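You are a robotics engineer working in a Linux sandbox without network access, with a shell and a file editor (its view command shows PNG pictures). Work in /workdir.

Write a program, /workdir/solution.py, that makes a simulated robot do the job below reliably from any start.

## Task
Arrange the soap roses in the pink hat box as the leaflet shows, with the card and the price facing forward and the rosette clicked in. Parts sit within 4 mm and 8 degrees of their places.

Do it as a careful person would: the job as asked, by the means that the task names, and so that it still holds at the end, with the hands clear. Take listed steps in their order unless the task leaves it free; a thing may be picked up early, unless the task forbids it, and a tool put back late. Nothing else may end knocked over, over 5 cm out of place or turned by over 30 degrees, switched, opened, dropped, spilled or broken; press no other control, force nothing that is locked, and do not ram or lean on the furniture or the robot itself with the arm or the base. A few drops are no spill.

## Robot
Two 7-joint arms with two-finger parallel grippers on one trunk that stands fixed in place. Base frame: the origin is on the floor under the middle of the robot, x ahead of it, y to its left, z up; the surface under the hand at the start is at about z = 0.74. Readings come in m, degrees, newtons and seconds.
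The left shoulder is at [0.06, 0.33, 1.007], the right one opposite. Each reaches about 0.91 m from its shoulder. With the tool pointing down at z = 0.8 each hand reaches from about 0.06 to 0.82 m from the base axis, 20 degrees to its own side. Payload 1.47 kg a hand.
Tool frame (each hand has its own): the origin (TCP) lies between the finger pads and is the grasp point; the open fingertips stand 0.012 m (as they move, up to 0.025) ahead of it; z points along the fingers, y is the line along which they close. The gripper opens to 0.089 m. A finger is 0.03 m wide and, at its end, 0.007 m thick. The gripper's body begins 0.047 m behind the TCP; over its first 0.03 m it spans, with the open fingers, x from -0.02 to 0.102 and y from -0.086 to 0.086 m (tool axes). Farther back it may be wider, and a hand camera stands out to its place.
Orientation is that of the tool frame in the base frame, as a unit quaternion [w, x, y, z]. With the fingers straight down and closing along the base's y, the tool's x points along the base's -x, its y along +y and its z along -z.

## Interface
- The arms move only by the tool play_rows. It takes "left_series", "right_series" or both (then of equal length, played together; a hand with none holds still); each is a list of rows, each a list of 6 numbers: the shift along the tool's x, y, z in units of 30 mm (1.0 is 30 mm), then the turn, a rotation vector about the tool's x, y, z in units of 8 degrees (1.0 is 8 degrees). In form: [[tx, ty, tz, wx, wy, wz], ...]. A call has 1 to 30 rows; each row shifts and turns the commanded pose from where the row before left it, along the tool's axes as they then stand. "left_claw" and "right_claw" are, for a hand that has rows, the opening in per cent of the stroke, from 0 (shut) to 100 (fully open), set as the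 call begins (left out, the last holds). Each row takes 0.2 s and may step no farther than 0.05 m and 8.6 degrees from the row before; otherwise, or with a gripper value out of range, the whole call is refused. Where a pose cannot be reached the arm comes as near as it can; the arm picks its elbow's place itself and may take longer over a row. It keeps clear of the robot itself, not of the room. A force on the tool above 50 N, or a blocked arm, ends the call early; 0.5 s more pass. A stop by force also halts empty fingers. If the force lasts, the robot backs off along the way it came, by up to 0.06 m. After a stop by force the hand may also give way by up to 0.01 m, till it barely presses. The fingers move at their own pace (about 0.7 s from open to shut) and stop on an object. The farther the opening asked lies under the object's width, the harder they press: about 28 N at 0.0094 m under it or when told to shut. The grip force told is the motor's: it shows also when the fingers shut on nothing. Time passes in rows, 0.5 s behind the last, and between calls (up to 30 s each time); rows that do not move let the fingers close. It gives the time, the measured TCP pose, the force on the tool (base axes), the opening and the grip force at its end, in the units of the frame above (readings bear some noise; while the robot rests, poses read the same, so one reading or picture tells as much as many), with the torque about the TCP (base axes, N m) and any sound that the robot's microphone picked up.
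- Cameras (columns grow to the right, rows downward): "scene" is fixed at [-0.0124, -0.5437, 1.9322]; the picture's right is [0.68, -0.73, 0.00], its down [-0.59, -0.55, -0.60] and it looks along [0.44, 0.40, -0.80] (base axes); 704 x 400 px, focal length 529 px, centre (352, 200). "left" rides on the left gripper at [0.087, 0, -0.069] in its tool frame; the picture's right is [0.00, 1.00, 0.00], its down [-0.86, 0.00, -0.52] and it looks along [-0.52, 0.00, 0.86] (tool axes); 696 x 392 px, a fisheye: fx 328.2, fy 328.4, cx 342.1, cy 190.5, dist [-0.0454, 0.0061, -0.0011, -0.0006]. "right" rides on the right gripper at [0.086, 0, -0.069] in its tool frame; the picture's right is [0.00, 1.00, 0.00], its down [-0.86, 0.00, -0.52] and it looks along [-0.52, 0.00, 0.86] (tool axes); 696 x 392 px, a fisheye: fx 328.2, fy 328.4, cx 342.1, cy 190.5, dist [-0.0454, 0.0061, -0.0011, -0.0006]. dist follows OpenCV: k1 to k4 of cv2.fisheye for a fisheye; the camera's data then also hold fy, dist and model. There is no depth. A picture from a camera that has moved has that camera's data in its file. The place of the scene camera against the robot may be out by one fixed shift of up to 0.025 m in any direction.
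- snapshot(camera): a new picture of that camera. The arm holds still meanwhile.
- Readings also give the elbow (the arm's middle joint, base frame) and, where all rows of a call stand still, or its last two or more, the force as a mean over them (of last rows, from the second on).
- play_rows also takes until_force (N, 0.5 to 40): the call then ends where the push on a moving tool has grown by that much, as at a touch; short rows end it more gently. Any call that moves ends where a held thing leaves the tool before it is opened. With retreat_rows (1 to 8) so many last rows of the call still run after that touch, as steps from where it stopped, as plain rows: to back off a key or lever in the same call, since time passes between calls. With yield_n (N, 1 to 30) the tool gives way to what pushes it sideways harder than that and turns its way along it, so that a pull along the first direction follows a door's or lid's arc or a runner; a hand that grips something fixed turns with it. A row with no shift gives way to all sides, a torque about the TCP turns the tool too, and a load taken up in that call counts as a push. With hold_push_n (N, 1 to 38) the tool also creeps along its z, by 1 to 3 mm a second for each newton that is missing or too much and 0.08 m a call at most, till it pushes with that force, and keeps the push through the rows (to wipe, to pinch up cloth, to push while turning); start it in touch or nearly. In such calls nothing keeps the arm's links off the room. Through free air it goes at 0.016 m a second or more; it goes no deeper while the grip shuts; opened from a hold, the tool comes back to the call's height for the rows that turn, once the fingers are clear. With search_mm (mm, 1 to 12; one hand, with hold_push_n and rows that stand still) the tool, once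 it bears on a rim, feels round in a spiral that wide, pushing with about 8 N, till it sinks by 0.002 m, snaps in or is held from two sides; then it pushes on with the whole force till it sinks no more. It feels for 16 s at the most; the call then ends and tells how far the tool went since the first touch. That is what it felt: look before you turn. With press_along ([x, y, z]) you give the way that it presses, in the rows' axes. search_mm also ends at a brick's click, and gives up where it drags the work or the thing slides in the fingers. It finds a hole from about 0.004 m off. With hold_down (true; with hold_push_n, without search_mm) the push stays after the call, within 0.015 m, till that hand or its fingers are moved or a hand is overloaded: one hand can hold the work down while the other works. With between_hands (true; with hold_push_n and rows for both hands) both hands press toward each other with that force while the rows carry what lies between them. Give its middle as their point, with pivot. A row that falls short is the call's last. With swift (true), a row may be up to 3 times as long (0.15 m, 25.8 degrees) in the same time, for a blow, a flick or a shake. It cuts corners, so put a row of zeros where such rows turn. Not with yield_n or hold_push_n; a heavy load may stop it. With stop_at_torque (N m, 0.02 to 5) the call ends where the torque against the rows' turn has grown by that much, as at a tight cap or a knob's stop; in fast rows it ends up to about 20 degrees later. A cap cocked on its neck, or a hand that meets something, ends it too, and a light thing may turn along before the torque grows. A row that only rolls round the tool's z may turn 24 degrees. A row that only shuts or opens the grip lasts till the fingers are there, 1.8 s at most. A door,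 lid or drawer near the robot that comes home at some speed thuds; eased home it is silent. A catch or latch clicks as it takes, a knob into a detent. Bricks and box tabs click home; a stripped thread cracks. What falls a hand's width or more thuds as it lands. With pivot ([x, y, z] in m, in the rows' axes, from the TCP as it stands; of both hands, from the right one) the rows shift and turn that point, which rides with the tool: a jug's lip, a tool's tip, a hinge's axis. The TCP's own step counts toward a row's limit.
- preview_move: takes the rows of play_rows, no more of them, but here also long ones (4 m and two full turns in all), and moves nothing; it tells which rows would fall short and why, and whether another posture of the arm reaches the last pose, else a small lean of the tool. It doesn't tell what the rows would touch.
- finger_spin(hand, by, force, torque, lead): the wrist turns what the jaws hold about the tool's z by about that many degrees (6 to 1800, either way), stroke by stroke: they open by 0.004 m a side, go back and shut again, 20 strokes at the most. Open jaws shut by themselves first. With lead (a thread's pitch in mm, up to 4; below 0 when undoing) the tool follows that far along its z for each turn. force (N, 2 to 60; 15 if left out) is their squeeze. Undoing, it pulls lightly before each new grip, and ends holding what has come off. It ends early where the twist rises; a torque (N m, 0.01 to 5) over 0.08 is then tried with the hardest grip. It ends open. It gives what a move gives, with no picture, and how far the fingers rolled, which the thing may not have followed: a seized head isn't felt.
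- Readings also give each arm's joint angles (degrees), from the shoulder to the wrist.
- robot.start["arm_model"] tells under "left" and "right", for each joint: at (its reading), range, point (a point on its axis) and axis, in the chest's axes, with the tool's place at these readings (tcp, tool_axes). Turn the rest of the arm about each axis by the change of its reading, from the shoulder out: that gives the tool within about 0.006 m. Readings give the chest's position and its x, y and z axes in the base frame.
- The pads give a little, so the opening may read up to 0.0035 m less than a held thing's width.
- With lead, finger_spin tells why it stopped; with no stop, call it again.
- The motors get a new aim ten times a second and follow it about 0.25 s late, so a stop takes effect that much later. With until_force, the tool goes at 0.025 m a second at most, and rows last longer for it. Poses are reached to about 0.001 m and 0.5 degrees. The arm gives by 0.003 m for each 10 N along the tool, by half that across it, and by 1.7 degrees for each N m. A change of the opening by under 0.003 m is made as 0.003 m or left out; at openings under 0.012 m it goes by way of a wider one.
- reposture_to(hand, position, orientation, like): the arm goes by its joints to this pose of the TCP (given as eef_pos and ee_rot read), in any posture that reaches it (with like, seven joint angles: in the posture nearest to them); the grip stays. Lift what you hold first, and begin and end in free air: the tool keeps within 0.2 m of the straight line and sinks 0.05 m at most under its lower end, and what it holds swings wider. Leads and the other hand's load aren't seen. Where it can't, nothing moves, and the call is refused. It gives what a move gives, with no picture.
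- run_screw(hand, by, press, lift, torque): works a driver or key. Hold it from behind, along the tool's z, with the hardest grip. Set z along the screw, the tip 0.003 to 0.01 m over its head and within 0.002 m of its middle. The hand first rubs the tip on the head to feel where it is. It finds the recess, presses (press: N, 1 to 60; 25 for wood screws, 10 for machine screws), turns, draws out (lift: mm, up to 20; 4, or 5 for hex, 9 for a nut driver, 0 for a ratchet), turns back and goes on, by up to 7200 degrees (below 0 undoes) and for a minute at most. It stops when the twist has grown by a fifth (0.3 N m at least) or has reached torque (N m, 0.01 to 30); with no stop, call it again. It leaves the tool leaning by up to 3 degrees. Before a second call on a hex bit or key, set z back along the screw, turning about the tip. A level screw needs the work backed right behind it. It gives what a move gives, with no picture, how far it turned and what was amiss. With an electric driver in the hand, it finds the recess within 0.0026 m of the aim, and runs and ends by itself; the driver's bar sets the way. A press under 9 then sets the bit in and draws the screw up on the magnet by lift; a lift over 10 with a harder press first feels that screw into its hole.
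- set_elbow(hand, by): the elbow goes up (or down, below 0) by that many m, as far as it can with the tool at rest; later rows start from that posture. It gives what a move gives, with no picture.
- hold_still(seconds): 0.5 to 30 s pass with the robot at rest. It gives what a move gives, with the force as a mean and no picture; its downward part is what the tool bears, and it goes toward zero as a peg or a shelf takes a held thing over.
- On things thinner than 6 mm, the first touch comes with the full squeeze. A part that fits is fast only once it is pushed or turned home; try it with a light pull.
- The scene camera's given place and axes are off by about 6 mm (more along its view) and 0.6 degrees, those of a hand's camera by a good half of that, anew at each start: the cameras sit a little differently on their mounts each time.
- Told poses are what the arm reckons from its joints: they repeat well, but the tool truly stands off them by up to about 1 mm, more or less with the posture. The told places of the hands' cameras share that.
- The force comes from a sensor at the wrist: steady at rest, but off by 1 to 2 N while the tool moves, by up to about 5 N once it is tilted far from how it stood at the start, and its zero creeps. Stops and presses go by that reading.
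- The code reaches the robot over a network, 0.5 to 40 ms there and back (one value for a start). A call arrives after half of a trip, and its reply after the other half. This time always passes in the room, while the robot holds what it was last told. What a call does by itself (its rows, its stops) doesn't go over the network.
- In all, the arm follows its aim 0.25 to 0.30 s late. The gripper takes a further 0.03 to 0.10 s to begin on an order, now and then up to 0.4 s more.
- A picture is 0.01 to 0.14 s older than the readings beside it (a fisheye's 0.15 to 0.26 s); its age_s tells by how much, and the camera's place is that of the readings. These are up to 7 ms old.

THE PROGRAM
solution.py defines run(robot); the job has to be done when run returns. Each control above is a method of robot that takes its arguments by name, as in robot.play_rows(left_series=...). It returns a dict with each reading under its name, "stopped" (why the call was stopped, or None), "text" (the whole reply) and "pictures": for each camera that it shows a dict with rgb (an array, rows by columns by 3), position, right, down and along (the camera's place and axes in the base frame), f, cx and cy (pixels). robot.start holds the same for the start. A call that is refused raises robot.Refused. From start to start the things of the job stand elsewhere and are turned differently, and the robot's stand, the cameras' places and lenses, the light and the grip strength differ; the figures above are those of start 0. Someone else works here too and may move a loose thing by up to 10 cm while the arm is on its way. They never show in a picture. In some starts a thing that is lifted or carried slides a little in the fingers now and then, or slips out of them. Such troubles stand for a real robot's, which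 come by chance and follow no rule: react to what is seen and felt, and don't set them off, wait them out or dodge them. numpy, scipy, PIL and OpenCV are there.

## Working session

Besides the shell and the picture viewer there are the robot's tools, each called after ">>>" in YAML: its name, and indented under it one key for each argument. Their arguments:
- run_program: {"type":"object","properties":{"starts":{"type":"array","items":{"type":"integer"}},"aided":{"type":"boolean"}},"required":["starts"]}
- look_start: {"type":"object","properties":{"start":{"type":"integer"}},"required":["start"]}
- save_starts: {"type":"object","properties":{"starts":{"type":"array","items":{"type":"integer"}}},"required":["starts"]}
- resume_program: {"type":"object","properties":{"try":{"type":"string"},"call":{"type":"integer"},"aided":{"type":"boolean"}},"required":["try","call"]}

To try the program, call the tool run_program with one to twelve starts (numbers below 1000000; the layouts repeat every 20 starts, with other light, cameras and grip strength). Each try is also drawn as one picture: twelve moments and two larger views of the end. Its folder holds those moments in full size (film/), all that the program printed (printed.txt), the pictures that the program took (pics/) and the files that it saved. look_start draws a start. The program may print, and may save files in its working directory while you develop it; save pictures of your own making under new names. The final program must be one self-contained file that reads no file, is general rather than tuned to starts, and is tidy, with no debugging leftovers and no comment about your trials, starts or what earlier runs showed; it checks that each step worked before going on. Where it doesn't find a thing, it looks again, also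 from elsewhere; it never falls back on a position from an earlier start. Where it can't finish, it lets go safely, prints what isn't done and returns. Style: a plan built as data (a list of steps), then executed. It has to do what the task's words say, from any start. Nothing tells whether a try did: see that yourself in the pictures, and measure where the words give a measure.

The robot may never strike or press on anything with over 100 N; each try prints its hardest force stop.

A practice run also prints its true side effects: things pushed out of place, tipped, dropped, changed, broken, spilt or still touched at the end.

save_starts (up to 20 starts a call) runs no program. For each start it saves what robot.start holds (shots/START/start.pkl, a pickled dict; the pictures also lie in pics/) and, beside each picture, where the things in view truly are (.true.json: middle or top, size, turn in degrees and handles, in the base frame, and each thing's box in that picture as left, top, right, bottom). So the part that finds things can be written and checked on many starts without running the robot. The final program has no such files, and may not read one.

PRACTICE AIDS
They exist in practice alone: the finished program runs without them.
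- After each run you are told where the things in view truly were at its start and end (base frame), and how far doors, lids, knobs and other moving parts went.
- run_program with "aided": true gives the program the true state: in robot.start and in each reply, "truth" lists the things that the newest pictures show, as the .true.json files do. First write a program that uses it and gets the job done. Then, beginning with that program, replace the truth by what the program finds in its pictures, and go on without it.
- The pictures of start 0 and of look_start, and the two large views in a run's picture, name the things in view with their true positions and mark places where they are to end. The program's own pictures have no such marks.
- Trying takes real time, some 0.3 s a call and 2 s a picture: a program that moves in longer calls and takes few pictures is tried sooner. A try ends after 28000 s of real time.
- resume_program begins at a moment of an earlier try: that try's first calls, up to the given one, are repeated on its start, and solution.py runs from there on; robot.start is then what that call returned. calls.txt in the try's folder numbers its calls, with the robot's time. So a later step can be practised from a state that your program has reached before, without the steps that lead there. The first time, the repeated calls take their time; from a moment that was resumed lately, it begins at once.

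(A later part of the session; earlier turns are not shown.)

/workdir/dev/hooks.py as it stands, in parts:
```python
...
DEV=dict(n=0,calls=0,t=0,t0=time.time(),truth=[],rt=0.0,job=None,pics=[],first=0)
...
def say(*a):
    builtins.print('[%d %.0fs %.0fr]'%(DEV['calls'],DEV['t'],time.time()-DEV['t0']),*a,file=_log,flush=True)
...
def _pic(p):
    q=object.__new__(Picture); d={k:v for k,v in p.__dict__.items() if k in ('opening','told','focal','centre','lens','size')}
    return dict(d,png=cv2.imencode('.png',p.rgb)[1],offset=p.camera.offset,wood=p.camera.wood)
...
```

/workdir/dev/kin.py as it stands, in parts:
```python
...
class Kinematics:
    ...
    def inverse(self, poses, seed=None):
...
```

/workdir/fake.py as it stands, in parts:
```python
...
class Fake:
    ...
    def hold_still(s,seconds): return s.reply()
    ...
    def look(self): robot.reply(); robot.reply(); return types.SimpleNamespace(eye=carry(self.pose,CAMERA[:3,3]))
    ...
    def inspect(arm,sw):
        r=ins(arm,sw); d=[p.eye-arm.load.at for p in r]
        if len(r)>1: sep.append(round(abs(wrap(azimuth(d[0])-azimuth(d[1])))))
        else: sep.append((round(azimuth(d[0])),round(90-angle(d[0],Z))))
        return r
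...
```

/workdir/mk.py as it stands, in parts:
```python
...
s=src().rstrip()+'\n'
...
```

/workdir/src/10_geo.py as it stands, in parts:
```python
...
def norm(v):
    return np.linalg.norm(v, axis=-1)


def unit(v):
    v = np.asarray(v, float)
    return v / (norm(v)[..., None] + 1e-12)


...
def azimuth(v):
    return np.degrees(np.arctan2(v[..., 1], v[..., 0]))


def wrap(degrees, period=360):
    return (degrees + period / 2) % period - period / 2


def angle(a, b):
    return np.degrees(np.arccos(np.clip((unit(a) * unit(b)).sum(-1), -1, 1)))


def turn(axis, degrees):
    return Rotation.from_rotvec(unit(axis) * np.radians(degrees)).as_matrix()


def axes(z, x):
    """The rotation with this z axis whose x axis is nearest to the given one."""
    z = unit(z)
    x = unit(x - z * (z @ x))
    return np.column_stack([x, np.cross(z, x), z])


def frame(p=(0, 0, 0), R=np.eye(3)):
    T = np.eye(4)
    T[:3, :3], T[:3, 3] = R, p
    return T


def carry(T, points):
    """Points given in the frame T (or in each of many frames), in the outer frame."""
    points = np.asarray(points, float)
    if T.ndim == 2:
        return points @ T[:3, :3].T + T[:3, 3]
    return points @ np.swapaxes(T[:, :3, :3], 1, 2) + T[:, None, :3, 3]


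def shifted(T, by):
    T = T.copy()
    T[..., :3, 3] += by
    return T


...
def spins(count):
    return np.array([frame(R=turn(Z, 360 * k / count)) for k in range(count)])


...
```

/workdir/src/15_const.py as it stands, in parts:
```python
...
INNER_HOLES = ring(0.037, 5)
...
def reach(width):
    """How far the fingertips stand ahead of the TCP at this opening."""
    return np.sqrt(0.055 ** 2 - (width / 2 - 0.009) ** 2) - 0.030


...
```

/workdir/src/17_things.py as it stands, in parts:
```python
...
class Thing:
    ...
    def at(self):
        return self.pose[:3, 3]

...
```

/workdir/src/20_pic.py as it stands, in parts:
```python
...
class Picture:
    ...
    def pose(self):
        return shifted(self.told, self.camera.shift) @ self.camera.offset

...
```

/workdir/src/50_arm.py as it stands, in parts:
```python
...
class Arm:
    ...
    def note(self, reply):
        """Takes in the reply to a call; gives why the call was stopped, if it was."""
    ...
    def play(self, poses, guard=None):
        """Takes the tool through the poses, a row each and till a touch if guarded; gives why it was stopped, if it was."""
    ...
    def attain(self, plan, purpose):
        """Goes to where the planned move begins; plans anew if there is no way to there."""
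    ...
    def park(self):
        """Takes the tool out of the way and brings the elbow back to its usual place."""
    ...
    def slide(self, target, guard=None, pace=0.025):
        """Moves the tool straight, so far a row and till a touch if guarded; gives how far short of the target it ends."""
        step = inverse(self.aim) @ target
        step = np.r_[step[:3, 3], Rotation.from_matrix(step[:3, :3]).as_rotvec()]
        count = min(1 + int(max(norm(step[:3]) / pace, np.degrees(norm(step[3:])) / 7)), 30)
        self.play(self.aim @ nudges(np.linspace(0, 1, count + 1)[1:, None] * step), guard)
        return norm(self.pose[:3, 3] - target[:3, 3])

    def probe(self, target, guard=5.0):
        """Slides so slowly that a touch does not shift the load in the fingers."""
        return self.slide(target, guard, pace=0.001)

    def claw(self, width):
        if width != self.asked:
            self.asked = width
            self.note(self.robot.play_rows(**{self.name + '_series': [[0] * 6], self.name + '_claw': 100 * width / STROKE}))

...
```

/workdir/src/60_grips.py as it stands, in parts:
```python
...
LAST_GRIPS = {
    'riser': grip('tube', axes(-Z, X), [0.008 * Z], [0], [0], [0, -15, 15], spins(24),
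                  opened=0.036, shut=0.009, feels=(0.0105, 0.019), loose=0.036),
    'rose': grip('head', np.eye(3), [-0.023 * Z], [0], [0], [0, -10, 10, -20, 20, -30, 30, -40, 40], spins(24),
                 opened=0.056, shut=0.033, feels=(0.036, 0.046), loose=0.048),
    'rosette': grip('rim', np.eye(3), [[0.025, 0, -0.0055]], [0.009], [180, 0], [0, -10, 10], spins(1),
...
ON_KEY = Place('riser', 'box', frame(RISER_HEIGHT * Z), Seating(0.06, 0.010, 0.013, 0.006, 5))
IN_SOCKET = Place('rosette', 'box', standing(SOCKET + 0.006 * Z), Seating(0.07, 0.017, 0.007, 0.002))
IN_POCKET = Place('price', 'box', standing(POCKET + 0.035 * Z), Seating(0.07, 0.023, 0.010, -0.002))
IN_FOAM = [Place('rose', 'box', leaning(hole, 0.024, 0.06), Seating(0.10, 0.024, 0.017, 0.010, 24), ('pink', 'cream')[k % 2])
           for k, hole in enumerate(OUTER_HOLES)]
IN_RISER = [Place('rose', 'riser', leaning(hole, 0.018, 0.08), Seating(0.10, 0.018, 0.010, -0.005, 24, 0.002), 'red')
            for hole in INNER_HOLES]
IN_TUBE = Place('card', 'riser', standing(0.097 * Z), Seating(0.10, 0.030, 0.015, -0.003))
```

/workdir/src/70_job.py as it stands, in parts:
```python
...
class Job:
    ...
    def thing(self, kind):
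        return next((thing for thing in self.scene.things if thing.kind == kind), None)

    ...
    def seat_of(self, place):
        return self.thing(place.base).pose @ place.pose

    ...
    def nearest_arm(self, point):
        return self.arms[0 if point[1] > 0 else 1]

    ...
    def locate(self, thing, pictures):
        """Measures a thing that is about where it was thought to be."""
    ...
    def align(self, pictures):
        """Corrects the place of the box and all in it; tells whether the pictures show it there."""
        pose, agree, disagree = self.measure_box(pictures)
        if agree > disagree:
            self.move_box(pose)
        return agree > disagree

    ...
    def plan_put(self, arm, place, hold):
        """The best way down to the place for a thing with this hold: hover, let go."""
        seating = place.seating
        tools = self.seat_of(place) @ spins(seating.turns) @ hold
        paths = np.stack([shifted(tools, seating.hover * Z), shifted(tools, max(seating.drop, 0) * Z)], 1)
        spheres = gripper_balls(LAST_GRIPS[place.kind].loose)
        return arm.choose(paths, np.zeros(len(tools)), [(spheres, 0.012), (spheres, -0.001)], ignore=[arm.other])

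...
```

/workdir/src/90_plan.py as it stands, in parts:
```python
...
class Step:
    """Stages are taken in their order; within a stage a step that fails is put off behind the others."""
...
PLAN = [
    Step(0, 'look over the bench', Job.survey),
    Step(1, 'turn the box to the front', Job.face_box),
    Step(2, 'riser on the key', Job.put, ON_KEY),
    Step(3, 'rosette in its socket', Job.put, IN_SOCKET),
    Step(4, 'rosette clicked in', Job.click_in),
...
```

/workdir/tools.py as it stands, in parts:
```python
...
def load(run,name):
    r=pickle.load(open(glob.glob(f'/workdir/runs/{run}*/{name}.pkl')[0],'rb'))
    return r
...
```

```bash
cd /workdir && sed -n 301,541p src/70_job.py; cat src/90_plan.py; cat dev/hooks.py; cat mk.py lg.sh
```

```text
    def plan_offer(self, giver, grip):
        """Where the giver holds its thing out aslant, so that the other hand can take it from above."""
        held = inverse(giver.held_at)
        options = grid([0.39, 0.45], [0.08, 0.2, -0.02], [0.94, 1.0], [50, 70], [0, -30, 30], [0, -30, 30])
        poses = np.array([frame([x, y * giver.side, z], axes(turn(Z, swing) @ turn(X, slope * giver.side) @ -Z, -Z)
                                @ turn(Z, roll - azimuth(held[:3, 2]))) for x, y, z, slope, swing, roll in options])
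        costs = np.abs(options - options[0]) @ [4, 4, 6, 0.01, 0.015, 0.015]
        costs += 2 * (norm((poses[:, :3, 3] - self.box.at)[:, :2]) < BOX_RADIUS + 0.05)
        paths = np.stack([poses @ held, poses @ held @ frame(-0.06 * Z)], 1)
        for _ in range(10):
            offer = giver.choose(paths, costs, [(giver.balls(), 0.03), (giver.balls(), 0.015)])
            if offer is None:
                break
            with giver.as_if(offer):
                move = self.plan_take(giver.other, giver.load, grip)
            if move:
                return offer
            costs += 3 * np.exp(-(apart(poses, poses[offer.option]) / 25) ** 2)
        return None

    def hand_over(self, giver, grip):
        thing, taker = giver.load, giver.other
        taker.park()
        offer = giver.attain(lambda: self.plan_offer(giver, grip), f'hold out the {thing.name}')
        wishes = [0.7 * side * giver.pose[:3, 1] - Z for side in (1, -1)]
        pictures = [taker.view(thing.solids[0].pose[:3, 3], wishes, self.plan_take(taker, thing, grip), [thing])]
        if thing.kind == 'rosette':
            taker.attain(lambda: self.plan_take(taker, thing, grip), f'take the {thing.name}')
            taker.claw(grip.opened)
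            pictures.append(taker.look())
        self.locate(thing, pictures)
        self.close_on(taker, thing, grip)
        giver.let_go()
        giver.slide(offer.poses[1])
        giver.park()

    # ---- putting in

    def inspect(self, arm, swing):
        """Pictures of the held thing that the other hand's camera takes from the side."""
        kind, target = arm.load.kind, carry(arm.load.pose, 0.02 * Z)
        sides = [side * unit(arm.pose[:3, 1] * [1, 1, 0]) for side in (1, -1)]
        if kind == 'rose':
            pictures = [arm.other.view(target, ring(1, 12, -0.45) if not swing else ring(1, 3, -0.45, swing))]
            first = unit((target - pictures[0].eye) * [1, 1, 0])
            pictures.append(arm.other.view(target, [turn(Z, by) @ first - 0.45 * Z for by in (-90, -70, 70, 90)]))
        elif kind == 'rosette':
            pictures = [arm.other.view(target, [turn(Z, by) @ side - 0.45 * Z for side in sides]) for by in (-35, 35)]
        else:
            # White paper shows best with the foam or the bare bench behind it.
            side = max(sides, key=lambda side: side[0] if kind == 'price' else -side[0])
            pictures = [arm.other.view(target, [turn(Z, swing) @ side - 0.95 * Z])]
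        arm.other.park()
        return pictures

    def feel_in(self, arm, place, option):
        """Feels for the opening round about the place and lowers the held thing into it."""
        seating = place.seating
        tool = self.seat_of(place) @ spins(seating.turns)[option] @ inverse(arm.held_at)
        for offset in np.r_[[0 * Z], ring(0.0024, 6)[[0, 3, 1, 4, 2, 5]]]:
            arm.slide(shifted(tool, offset + (seating.meets + 0.006) * Z), guard=4)
            short = arm.probe(shifted(tool, offset + seating.drop * Z))
            if arm.pose[2, 3] - tool[2, 3] < seating.inside:
                if short > 0.003 - min(seating.drop, 0):
                    arm.probe(shifted(arm.aim, -short * Z), guard=7)
                if seating.rest:
                    arm.probe(shifted(arm.aim, -seating.rest * unit(self.seat_of(place)[:3, 2] * [1, 1, 0])))
                return True
        arm.slide(shifted(tool, seating.hover * Z))
        return False

    def seat(self, arm, place):
        """Lowers the held thing into its place and lets go."""
        thing, searched = arm.load, False
        for swing in (0, 35, -35, 0):
            arm.other.park()
            move = arm.attain(lambda: self.plan_put(arm, place, inverse(arm.held_at)), f'put the {thing.name} in')
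            pictures = [] if thing.kind == 'riser' else self.inspect(arm, swing)
            searched = not self.align([arm.look()]) and not searched
            if searched:
                self.find_box_again(arm.other)
                continue
            if pictures:
                self.locate(thing, pictures)
            if self.feel_in(arm, place, move.option):
                arm.let_go()
                thing.pose, thing.place = self.seat_of(place), place
                arm.slide(shifted(arm.aim, 0.06 * Z))
                return thing
        raise Mishap(f'the {thing.name} does not go in')

    def shows(self, thing, pictures):
        """Whether the pictures show the thing in its place."""
        if not self.align(pictures) and len(pictures) > 1:
            self.track_box(pictures)
        if thing.kind == 'riser':
            thing.pose, count = fit_ring(pictures, INNER_HOLES, thing.pose, [0.01, 0.01, 0.005, 0.05, 0.05, 0.2])
            seated = count >= 6 and norm(thing.at - self.seat_of(thing.place)[:3, 3]) < 0.004 and angle(thing.pose[:3, 2], Z) < 3
            level = frame(np.r_[thing.at[:2], self.box.at[2] + RISER_HEIGHT], turn(Z, azimuth(thing.pose[:3, 0])))
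            thing.pose = fit_ring(pictures, INNER_HOLES, level, [0.01, 0.01, 0, 0, 0, 0.2])[0]
            return seated
        sight = Sight(thing.coats[-1:], pictures, thing.pose)
        return sight.match(sight.fit(thing.pose, [0.001, 0.001, 0.001, 0, 0, 0])).max() > 0.55

    def verify(self, arm, thing):
        """Checks that the thing stays in its place; a doubt is settled by closer looks."""
        if thing.kind == 'rose' and self.shows(thing, [arm.look()]):
            return
        ahead = -self.box.pose[:3, 0] * (0.1 if thing.kind in ('riser', 'rose') else 0.7)
        aside = self.box.pose[:3, 1]
        for swing in (0.4, 0.2):
            if self.shows(thing, [arm.view(thing.at, [ahead + side * swing * aside - Z], ignore=[thing], distance=0.2) for side in (1, -1)]):
                return
        self.scene.forget(thing)
        raise Mishap(f'the {thing.name} is not in its place')

    def put(self, place):
        arm = self.fetch(place)
        arm.heard = ''
        thing = self.seat(arm, place)
        self.snapped |= thing.kind == 'rosette' and 'snap' in arm.heard
        self.verify(arm, thing)

    def click_in(self):
        """Presses the rosette's post down with the shut fingertips till it snaps."""
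        rosette = self.thing('rosette')
        if self.snapped:
            return
        if not rosette or not rosette.place:
            raise Mishap('the rosette is not in its socket')

        def plan():
            tips = rosette.pose @ frame([-0.002, 0, -0.005]) @ spins(2) @ frame(-reach(0) * Z)
            return arm.choose(np.stack([shifted(tips, 0.05 * Z), tips], 1), np.zeros(2), [(gripper_balls(0), -1)] * 2)

        arm = min(self.arms, key=lambda arm: norm(arm.pose[:3, 3] - rosette.at))
        arm.other.park()
        arm.claw(0.0)
        arm.attain(plan, 'press the rosette')
        if not self.align([arm.look()]):
            self.find_box_again(arm)
        move, arm.heard = arm.attain(plan, 'press the rosette'), ''
        arm.slide(shifted(move.poses[1], 0.012 * Z), guard=4)
        for force in (8, 15, 22, 29):
            arm.probe(shifted(move.poses[1], -0.001 * force * Z), guard=force)
            if 'snap' in arm.heard or arm.pose[2, 3] < move.poses[1][2, 3] - 0.0035:
                break
        arm.slide(move.poses[0])
        self.snapped = 'snap' in arm.heard
        self.verify(arm, rosette)
        if not self.snapped:
            raise Mishap('the rosette does not click in')

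    # ---- the box's turn, and mending

    def face_box(self):
        """Turns the box by its key if its front does not face the robot."""
        def swing():
            return wrap(180 - azimuth(self.box.pose[:3, 0]))

        if abs(swing()) > 40:
            self.turn_box(swing())
        if abs(swing()) > 40:
            raise Mishap('the box still faces away')

    def turn_box(self, swing):
        """Lifts the box a little by its key and turns it on the spot."""
        def plan():
            tools = (box.pose @ BY_KEY.rolls[:, None] @ BY_KEY.holds).reshape(-1, 4, 4)
            ways = [np.array([frame(box.at + 0.01 * Z, turn(Z, share * by)) @ frame(-box.at) for share in np.linspace(0, 1, 7)])
                    for by in (swing, swing - 360 * np.sign(swing))]
            paths = np.concatenate([np.concatenate([shifted(tools, 0.06 * Z)[:, None], tools[:, None], way @ tools[:, None]], 1) for way in ways])
            costs = np.concatenate([np.tile(BY_KEY.costs, len(BY_KEY.rolls)) + extra for extra in (0, 1)])
            return arm.choose(paths, costs, [(gripper_balls(BY_KEY.opened), 0.005)] * paths.shape[1], ignore=[box])

        box, arm = self.box, self.nearest_arm(self.box.at)
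        self.find_box_again(arm)
        arm.attain(plan, 'turn the box')
        arm.claw(BY_KEY.opened)
        if not self.align([arm.look()]):
            raise Mishap('the box is not where it was expected')
        move = arm.attain(plan, 'turn the box')
        try:
            if arm.slide(move.poses[1], guard=4) > 0.003:
                raise Mishap('the fingers met something at the key')
            arm.claw(BY_KEY.shut)
            if not BY_KEY.feels[0] < arm.width < BY_KEY.feels[1]:
                raise Mishap('the fingers missed the key')
            arm.hold(box, BY_KEY)
            for pose in move.poses[2:]:
                arm.slide(pose)
            arm.slide(shifted(arm.aim, -0.011 * Z), guard=5)
        finally:
            arm.load = None
            arm.claw(BY_KEY.loose)
            arm.slide(shifted(arm.aim, 0.06 * Z))
            box.pose = frame(np.r_[box.at[:2], FOAM], turn(Z, azimuth(box.pose[:3, 0])))
        pose = find_box([arm.view(box.at, [-Z + 0.4 * side * Y], distance=0.22) for side in (1, -1)])
        if pose is None:
            raise Mishap('the box is not in sight')
        box.pose = pose

    def plan_set_down(self, arm):
        """A way to lay the held thing low on a free part of the bench: hover, just above it."""
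        thing, spheres = arm.load, arm.balls()
        spots = grid(np.arange(0.3, 0.6, 0.03), np.arange(-0.48, 0.5, 0.04), [TABLE + 0.07])
        costs = 100 * (0.07 - self.scene.distance(spots, [thing])) + 2 * norm(spots - [0.36, 0.2 * arm.side, TABLE])
        spots, costs = spots[np.argsort(costs)[:8]] * [1, 1, 0], np.sort(costs)[:8]
        tools = np.concatenate([frame(R=axes(way, Y + 0.1 * X)) @ spins(12) for way in vantages()[0][::12]])
        lows = carry(tools, spheres[:, :3])[..., 2] - spheres[:, 3] - RACKS * (spheres[:, 2] < -0.03)
        tools = shifted(tools, (TABLE + 0.004 - lows.min(1))[:, None] * Z)
        middles = (tools @ arm.held_at @ SOLIDS[thing.kind][0].pose)[:, :3, 3]
        rests = (middles[:, 2] - TABLE) / 0.008 + (angle((tools @ arm.held_at)[:, :3, :3] @ RESTS[thing.kind], -Z) / 30) ** 2 * (thing.kind != 'rose')
        tools = np.concatenate([shifted(tools, spot - middles * [1, 1, 0]) for spot in spots])
        paths = np.stack([shifted(tools, 0.07 * Z), tools], 1)
        return arm.choose(paths, (costs[:, None] + rests).ravel(), [(spheres, 0.012), (spheres, 0.0)])

    def set_down(self, arm):
        arm.other.park()
        move = arm.attain(lambda: self.plan_set_down(arm), f'set the {arm.load.name} down')
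        arm.slide(shifted(move.poses[1], -0.002 * Z), guard=4)
        arm.let_go()
        arm.slide(arm.aim @ frame(-0.05 * Z))

    def recover(self, place):
        """Gets to know again where everything is. A held thing is kept for another try; a sheet is not laid flat."""
        arm = self.holder
        if arm and place and place.takes(arm.load) and arm.load.retries < (TRIES if arm.grip.part == 'faces' else 1):
            arm.load.retries += 1
            self.find_box_again(arm.other)
            return
        if arm:
            self.set_down(arm)
        self.survey()

    def finish(self):
        if self.holder:
            self.set_down(self.holder)
        for arm in self.arms:
            arm.park()
# ---------------------------------------------------------------- the plan

TRIES, MOST_MISHAPS = 6, 30


@dataclass(eq=False)
class Step:
    """Stages are taken in their order; within a stage a step that fails is put off behind the others."""
    stage: int
    name: str
    action: object
    place: Place = None


def far_first(places):
    return sorted(enumerate(places, 1), key=lambda numbered: numbered[1].pose[0, 3])


PLAN = [
    Step(0, 'look over the bench', Job.survey),
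    Step(1, 'turn the box to the front', Job.face_box),
    Step(2, 'riser on the key', Job.put, ON_KEY),
    Step(3, 'rosette in its socket', Job.put, IN_SOCKET),
    Step(4, 'rosette clicked in', Job.click_in),
    Step(5, 'price in its pocket', Job.put, IN_POCKET),
    *[Step(6, f'{place.colour} rose in outer hole {k}', Job.put, place) for k, place in far_first(IN_FOAM)],
    *[Step(7, f'red rose in inner hole {k}', Job.put, place) for k, place in far_first(IN_RISER)],
    Step(8, 'card in the tube', Job.put, IN_TUBE),
    Step(9, 'hands clear', Job.finish),
]


def run(robot):
    job = Job(robot, [step.place for step in PLAN if step.place])
    finished, failures, shaken = set(), Counter(), False

    def is_done(step):
        return job.filling(step.place) if step.place else step in finished

    def is_due(step):
        if step.action == Job.survey or step.action == Job.finish:
            return failures[step] < TRIES
        has_base = job.box and (not step.place or step.place.base == 'box' or job.seated_riser)
        return has_base and failures[step] < TRIES and failures.total() < MOST_MISHAPS

    def urgency(step):
        in_hand = job.holder and step.place and step.place.takes(job.holder.load)
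        return step.stage, not in_hand, failures[step]

    while due := [step for step in PLAN if not is_done(step) and is_due(step)]:
        step = min(due, key=urgency)
        try:
            if shaken and step.action not in (Job.survey, Job.finish):
                job.recover(step.place)
            step.action(job, *[step.place] if step.place else [])
            finished.add(step)
            shaken = False
        except (Mishap, robot.Refused) as mishap:
            print(f'{step.name}: {mishap}')
            failures[step] += 1
            shaken = True
    for step in PLAN:
        if not is_done(step):
            print('not done:', step.name)

# ================= dev hooks
import time, pickle, traceback, builtins, json
_tl=open('truth.txt','w')
np.set_printoptions(precision=4,suppress=True,linewidth=220)
DEV=dict(n=0,calls=0,t=0,t0=time.time(),truth=[],rt=0.0,job=None,pics=[],first=0)
_log=open('log.txt','w')
def say(*a):
    builtins.print('[%d %.0fs %.0fr]'%(DEV['calls'],DEV['t'],time.time()-DEV['t0']),*a,file=_log,flush=True)
def print(*a):
    say('!!',*a); builtins.print(DEV['calls'],*a)
class Spy:
    def __init__(s,r): s.r=r; s.start=r.start; s.Refused=r.Refused
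    def __getattr__(s,k):
        def f(**a):
            t0=time.time()
            try: r=getattr(s.r,k)(**a)
            except s.Refused as e: say('REFUSED',k,str(e)[:100],{q:np.round(v,3).tolist() if q!='hand' else v for q,v in a.items() if 'series' not in q},DEV.get(a.get('hand'))); raise
            finally: DEV['calls']+=1; DEV['rt']+=time.time()-t0
            DEV['t']=r.get('t',DEV['t'])
            for h in ('left','right'): DEV[h]=r.get(h+'_joint angles',DEV.get(h))
            if r.get('truth'): DEV['truth']=r['truth']; _tl.write(json.dumps([DEV['calls'],DEV['t'],r['truth']],default=list)+'\n'); _tl.flush()
            if r.get('stopped') or r.get('heard'): say('  stop:',k,r.get('stopped'),r.get('heard'),r.get('left_wrist_force'),r.get('right_wrist_force'))
            return r
        return f
def _wrap(cls,name,after=None,before=None):
    f=getattr(cls,name)
    def g(s,*a,**k):
        if before: before(s,*a,**k)
        r=f(s,*a,**k)
        if after: after(s,r,*a,**k)
        return r
    setattr(cls,name,g)
def _overlay(S,pose):
    out=[]
    for p in S.patches:
        im=np.ascontiguousarray(p.picture.read(p.picture.rgb,p.points)[:,:,::-1]); g=np.clip(p.gain[0]*127+128,0,255).astype(np.uint8); two=[]
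        for im in (np.clip(im*1.3,0,255).astype(np.uint8),cv2.cvtColor(g,cv2.COLOR_GRAY2BGR)):
            for coat,col in list(zip(S.coats,((255,255,0),(0,255,255),(255,0,0))))[::-1]:
                for b in coat.bodies: cv2.polylines(im,[cv2.convexHull(np.round(p.project(pose[None],b)[0]*16).astype(np.int32))],True,col,1,cv2.LINE_AA,4)
            two.append(im)
        out.append(np.vstack(two))
    return np.hstack(out)
def _err(p):
    if not DEV['truth']: return ''
    t=min(DEV['truth'],key=lambda t:norm(np.array(t['centre'])-p)); return 'true-est %s %s'%(t['name'],((np.array(t['centre'])-p)*1000).round(1))
def _fit(s,r,pose,slack,about=None,rounds=22):
    if rounds<20: return
    d=inverse(pose)@r; DEV['n']+=1; name='fit_%04d_%d.jpg'%(DEV['calls'],DEV['n'])
    say('  fit',name,s.coats[-1].colour,'at',r[:3,3],'moved',(d[:3,3]*1000).round(1),np.degrees(Rotation.from_matrix(d[:3,:3]).as_rotvec()).round(1),'match',s.match(r).T.round(2).tolist(),_err(r[:3,3]))
    cv2.imwrite(name,_overlay(s,r))
    if DEV.get('keep'): pickle.dump(dict(pics=[_pic(p.picture) for p in s.patches],pose=r,start=pose,colours=[c.colour for c in s.coats]),open(name[:-4]+'.pkl','wb'))
def _pic(p):
    q=object.__new__(Picture); d={k:v for k,v in p.__dict__.items() if k in ('opening','told','focal','centre','lens','size')}
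    return dict(d,png=cv2.imencode('.png',p.rgb)[1],offset=p.camera.offset,wood=p.camera.wood)
_wrap(Sight,'fit',_fit)
def _slide(s,r,target,guard=None,pace=1):
    if r>0.002 or pace<.01: say('  slide',s.name,guard,'to',target[:3,3],'short %.1f'%(r*1000),'ang %.1f'%apart(s.pose,target))
_wrap(Arm,'slide',_slide)
_wrap(Arm,'claw',lambda s,r,w: abs(s.width-w)>.0006 and say('  claw',s.name,w,s.width))
def _swing(s,r,start,goal,pose=None):
    e=s.kinematics.forward(np.array([s.q,goal]))[2][:,3]
    if not r or norm(e[0]-e[1])>.12 or abs(s.q[6]-goal[6])>.7: say('  swing off',s.name,r,np.degrees(s.q-goal).round(),'elbow',(e[0]-e[1]).round(2),'q',np.degrees(s.q).round())
_wrap(Arm,'swing',_swing)
_wrap(Job,'plan_transfer',lambda s,r,place,things: say('PLAN',place.kind,place.colour,place.pose[:2,3],r and (r.thing.at,'up' if r.thing.upright else 'lying',r.arm.name,r.grip.part,r.grip.opened,round(r.cost,1))))
_wrap(Job,'measure_box',lambda s,r,*a,**k: say('  box',r[1:],((r[0][:3,3]-s.box.at)*1000).round(1),'%.2f'%wrap(azimuth(r[0][:3,0])-azimuth(s.box.pose[:3,0]))))
_wrap(Job,'take_stock',lambda s,r,*a,**k: say('STOCK',*['\n   %s %s %.2f %s'%(t.name,t.at.round(3),t.score,'^'*bool(t.upright)) for t in s.scene.things if not t.place]))
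_wrap(Job,'track_box',lambda s,r,*a,**k: say('  TRACK',r,s.box.at,'%.1f'%azimuth(s.box.pose[:3,0])))
_wrap(Job,'shows',lambda s,r,t,p: (not r or t.kind!='rose') and say('  shows',t.name,len(p),r,t.at))
_wrap(Job,'set_down',None,lambda s,arm: say('SETDOWN',arm.name,arm.load.name))
_cal=calibrate
def calibrate(*a):
    r=_cal(*a); say('CAL',r,a[0].offset[:3,3]*1000); return r
_run=run
def run(robot):
    try: _run(Spy(robot))
    except Exception: print(traceback.format_exc())
    print('end: sim %.0f s, real %.0f s, of it robot %.0f s'%(DEV['t'],time.time()-DEV['t0'],DEV['rt']))
import sys
from dv import src
s=src().rstrip()+'\n'
if 'final' not in sys.argv:
    s+=open('dev/hooks.py').read()
    for f in sys.argv[1:]: s+='\n'+(open(f).read() if f.endswith('.py') else f)+'\n'
open('solution.py','w').write(s); compile(s,'solution.py','exec'); print(len(s.splitlines()),'lines')
#!/bin/bash
# lg.sh run start [from] [to]
grep -v "^   [a-z]" runs/$1_start$2/log.txt | awk -v a=${3:-0} -v b=${4:-99999} '{n=substr($1,2)+0; if ($1 !~ /^\[/ || (n>=a && n<=b)) print}' | sed -e 's/stopped in row [0-9]* (\([a-z]*\) hand): the force on the tool changed.*got/touch/' -e 's/np.float64//g; s/array//g; s/  */ /g' | cut -c1-250
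```

```bash
cd /workdir && cat t5.py tr.py; for r in 023_start52 023_start53 023_start54 023_start56; do python t5.py $r 2>&1 | tail -12; done; tail -1 runs/023_start52/truth.txt | cut -c1-900
```

```text
from tr import T
import numpy as np,sys,glob
for f in sys.argv[1:]:
  for run in sorted(glob.glob(f'runs/{f}*')):
    try: tr=T(run[5:])
    except: continue
    hist={}; ris=None
    for c,t,th in tr:
        for x in th:
            if 'riser' in x['name']: ris=x
        for x in th:
            if 'red' in x['name'] and .858<x['centre'][2]<.864 and ris and ris['centre'][2]>.83:
                d=(np.array(x['centre'])-ris['centre'])[:2]*1000
                a=np.degrees(np.arctan2(d[1],d[0]))-ris['yaw']; k=int(round((a+90)/72))%5
                h=np.radians(ris['yaw']-90+72*k); e=np.array([np.cos(h),np.sin(h)]); off=(d@e-36,d@[-e[1],e[0]])
                H=hist.setdefault(k,[])
                if not H or H[-1][1]!=x['tilt'] or 0: H.append((round(t),x['tilt'],tuple(np.round(off,1).tolist())))
                hist[k,'end']=(round(t),x['tilt'],tuple(np.round(off,1).tolist()))
    print(run,ris and ris['yaw'])
    for k in range(5):
        if k in hist: print('  ',k,[(a,b) for a,b,c in hist[k][:7]],hist[k][0][2],'END',hist[k,'end'])
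import json,sys,glob,collections,numpy as np
def T(run): return [json.loads(l) for l in open(f'runs/{run}/truth.txt')]
if __name__=='__main__':
    for f in sorted(glob.glob('runs/02[01]_*')):
        L=T(f[5:]); h=collections.defaultdict(list)
        for n,t,tr in L:
            for k in tr:
                if 'rose' in k['name'] and k.get('tilt',0)<20 and k['centre'][2]<.87:
                    key=(round(k['centre'][2],3),); h[key].append((k.get('tilt',0),round(k['centre'][0],2),round(k['centre'][1],2)))
        print(f[5:],{k[0]:dict(collections.Counter(x[0] for x in set(v))) for k,v in sorted(h.items()) if len(v)>8})
runs/023_start52 128.0
   0 [(1314, 4), (1315, 6), (1316, 7), (1394, 8), (1520, 9), (1521, 8), (1643, 11)] (3.2, -1.5) END (1654, 8, (4.3, -3.6))
   1 [(1460, 4), (1460, 3), (1461, 4), (1520, 8), (1643, 9), (1644, 8)] (3.6, 0.5) END (1654, 8, (4.2, 2.4))
   3 [(1520, 5), (1522, 7), (1640, 8), (1643, 9), (1644, 8)] (3.2, -1.6) END (1654, 8, (4.1, -2.0))
   4 [(1394, 4), (1460, 8), (1460, 9), (1461, 8), (1520, 9), (1521, 8), (1643, 11)] (3.4, -1.2) END (1654, 8, (4.5, -2.8))
runs/023_start53 -97.0
   0 [(1304, 4), (1305, 5), (1306, 7), (1350, 8)] (3.3, -0.2) END (1362, 8, (5.3, 0.0))
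   2 [(1138, 6), (1138, 7), (1236, 8)] (4.4, 0.7) END (1362, 8, (5.1, 2.8))
   3 [(1090, 5), (1091, 6), (1093, 7), (1138, 8), (1138, 9), (1140, 8), (1178, 9)] (3.1, -0.4) END (1362, 8, (4.1, -3.9))
   4 [(1177, 4), (1178, 3), (1179, 4), (1236, 8)] (3.8, 0.4) END (1362, 8, (5.8, 0.0))
runs/023_start54 -96.0
   0 [(2011, 5), (2012, 6), (2013, 8), (2183, 9), (2184, 8)] (4.1, 0.5) END (2196, 8, (5.3, -0.7))
   1 [(1936, 4), (1938, 8), (2011, 9), (2012, 8), (2137, 9), (2138, 8), (2183, 9)] (3.3, -0.8) END (2196, 8, (5.6, -0.1))
   2 [(1855, 4), (1856, 5), (1857, 7), (2137, 8), (2138, 7), (2139, 8)] (3.6, -1.4) END (2196, 8, (5.6, -2.9))
   3 [(1778, 4), (1779, 5), (1855, 7), (1936, 8), (2186, 7)] (2.6, 0.1) END (2196, 7, (4.8, 0.7))
runs/023_start56 -91.0
   1 [(1218, 6), (1219, 7), (1220, 8)] (4.3, -1.7) END (1537, 8, (5.4, -0.5))
   3 [(1019, 6), (1020, 7), (1085, 8), (1355, 9), (1357, 8)] (4.2, -0.1) END (1537, 8, (5.4, 1.6))
   4 [(1149, 6), (1151, 8)] (4.8, 0.8) END (1537, 8, (5.1, 1.0))
[1136, 1653.7, [{"name": "pink hat box", "centre": [0.596, 0.081, 0.781], "size": [0.197, 0.211, 0.082], "yaw": -88.0, "tilt": 0, "foot_top_z": [0.74, 0.822]}, {"name": "green foam riser", "centre": [0.603, 0.08, 0.839], "size": [0.103, 0.104, 0.058], "yaw": 128.0, "tilt": 0, "foot_top_z": [0.81, 0.868]}, {"name": "pink soap rose", "centre": [0.773, -0.267, 0.753], "size": [0.04, 0.039, 0.082], "yaw": 133.0, "tilt": 75, "foot_top_z": [0.715, 0.79]}, {"name": "cream soap rose", "centre": [0.623, 0.158, 0.827], "size": [0.04, 0.039, 0.082], "yaw": -118.0, "tilt": 5, "foot_top_z": [0.784, 0.87]}, {"name": "pink soap rose", "centre": [0.667, 0.128, 0.827], "size": [0.04, 0.039, 0.082], "yaw": -118.0, "tilt": 5, "foot_top_z": [0.784, 0.869]}, {"name": "cream soap rose", "centre": [0.537, 0.122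, 0.827], "size": [0.04, 0.039, 0.082], "yaw": 106.0, "tilt": 5, "foot_top_z": [0.784, 0.87]}, {"name
```

```bash
cd /workdir && cat > dev/e_feel.py <<'EOF'
# experiment: force signature of misses; lean of a red by direction
RND=np.random.default_rng(int(time.time()*1000)%100000+__import__('os').getpid())
_feel=Job.feel_in
def true_rose(p):
    c=[t for t in DEV['truth'] if 'rose' in t['name']]
    if not c: return None
    t=min(c,key=lambda t:norm(np.array(t['centre'])-p)); return t['centre'],t['tilt']
def feel_in(self,arm,place,option):
    if place.kind!='rose' or getattr(arm.load,'tested',0): return _feel(self,arm,place,option)
    seating=place.seating; arm.load.tested=1
    for size in RND.permutation([0.0,.0015,.0025,.0035,.006])[:3]:
        tool=self.seat_of(place)@spins(seating.turns)[option]@inverse(arm.held_at)
        way=RND.uniform(0,360); offset=size*(turn(Z,way)@unit(tool[:3,1]*[1,1,0]))
        arm.slide(shifted(tool,offset+(seating.meets+.004)*Z),guard=4)
        f0=arm.force.copy(); say('TEST',place.colour,'off %.1f way(from tool y) %.0f'%(size*1000,way),'lean %.1f'%angle(tool[:3,2],-Z),'f0',f0,'w',arm.width)
        for d in (.001,-.001,-.003,-.005,-.007):
            goal=shifted(tool,offset+(seating.meets+d)*Z)
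            st=arm.play(np.array([shifted(goal,.001*Z),goal]),12)
            df=arm.force-f0
            say('   d %.0f'%(d*1000),'df',df.round(1),'res',((arm.pose[:3,3]-goal[:3,3])*1000).round(1),st[:20],true_rose(arm.load.at),'est',arm.load.at.round(4))
            if st or df[2]>7: break
        arm.slide(shifted(tool,offset+(seating.meets+.01)*Z))
        arm.slide(shifted(tool,seating.hover*Z))
        before=arm.held_at.copy()
        pictures=self.inspect(arm,0); self.align([arm.look()]); self.locate(arm.load,pictures)
        say('   tip moved in tool',((carry(arm.held_at,.041*Z)-carry(before,.041*Z))*1000).round(1))
    return _feel(self,arm,place,option)
Job.feel_in=feel_in

def lean_map(self):
    rose=next(t for t in self.scene.things if t.colour=='red' and t.place); place=rose.place
    riser=self.thing('riser').pose; hole=min(INNER_HOLES,key=lambda h:norm((h-place.pose[:3,3])[:2]))
    arm=self.nearest_arm(rose.at); arm.other.park()
    move=arm.attain(lambda: self.plan_put(arm,place,LAST_GRIPS['rose'].holds[0]),'x')
    arm.claw(.062); R0=move.poses[0][:3,:3]
    pivot=carry(riser,hole-.009*Z); out=riser[:3,:3]@unit(hole)
    def tool(up): return frame(pivot+up*(.041-.009+.023+reach(.033)-reach(.033)),axes(-up,R0[:,0]))@frame(-reach(.033)*Z)
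    top=shifted(tool(Z),.07*Z); arm.slide(top)
    data=[]
    arm.slide(tool(unit(Z+.1*out)),guard=4)
    first=RND.uniform(0,20)
    for a in first+np.arange(0,360,20.):
        up=unit(Z+.105*(turn(Z,a)@out))
        arm.claw(.036); arm.probe(tool(up),6); arm.claw(.062); arm.slide(top)
        arm.note(arm.robot.hold_still(seconds=14)); p=arm.look()
        t=min([t for t in DEV['truth'] if 'red' in t['name']],key=lambda t:norm(np.array(t['centre'])-rose.at))
        d=(np.array(t['centre'])-pivot)*[1,1,0]
        say('LEAN set %.0f'%a,'got %.0f'%wrap(azimuth(d)-azimuth(out)),'%.1f mm'%(norm(d)*1000),'tilt',t['tilt'],t['centre'],t['yaw'])
        data.append(dict(a=a,truth=t,pic=_pic(p),shift=arm.camera.shift,pivot=pivot,out=out,riser=riser,all=DEV['truth']))
        pickle.dump(data,open('lean.pkl','wb'))
        arm.slide(tool(unit(Z+.12*unit(d))),guard=4)
    arm.slide(top)
_reds=[s for s in PLAN if s.stage==7]; _outer=[s for s in PLAN if s.stage==6]
PLAN[:]=PLAN[:3]+[_outer[RND.integers(10)]]+[_reds[RND.integers(5)]]+[Step(8,'lean',lean_map),PLAN[-1]]
_init=Job.__init__
Job.__init__=lambda s,robot,places: _init(s,robot,[ON_KEY,IN_SOCKET,IN_POCKET,*IN_FOAM,*IN_RISER,IN_TUBE])
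TRIES=2
EOF
python mk.py dev/e_feel.py
```

```text
2064 lines
```

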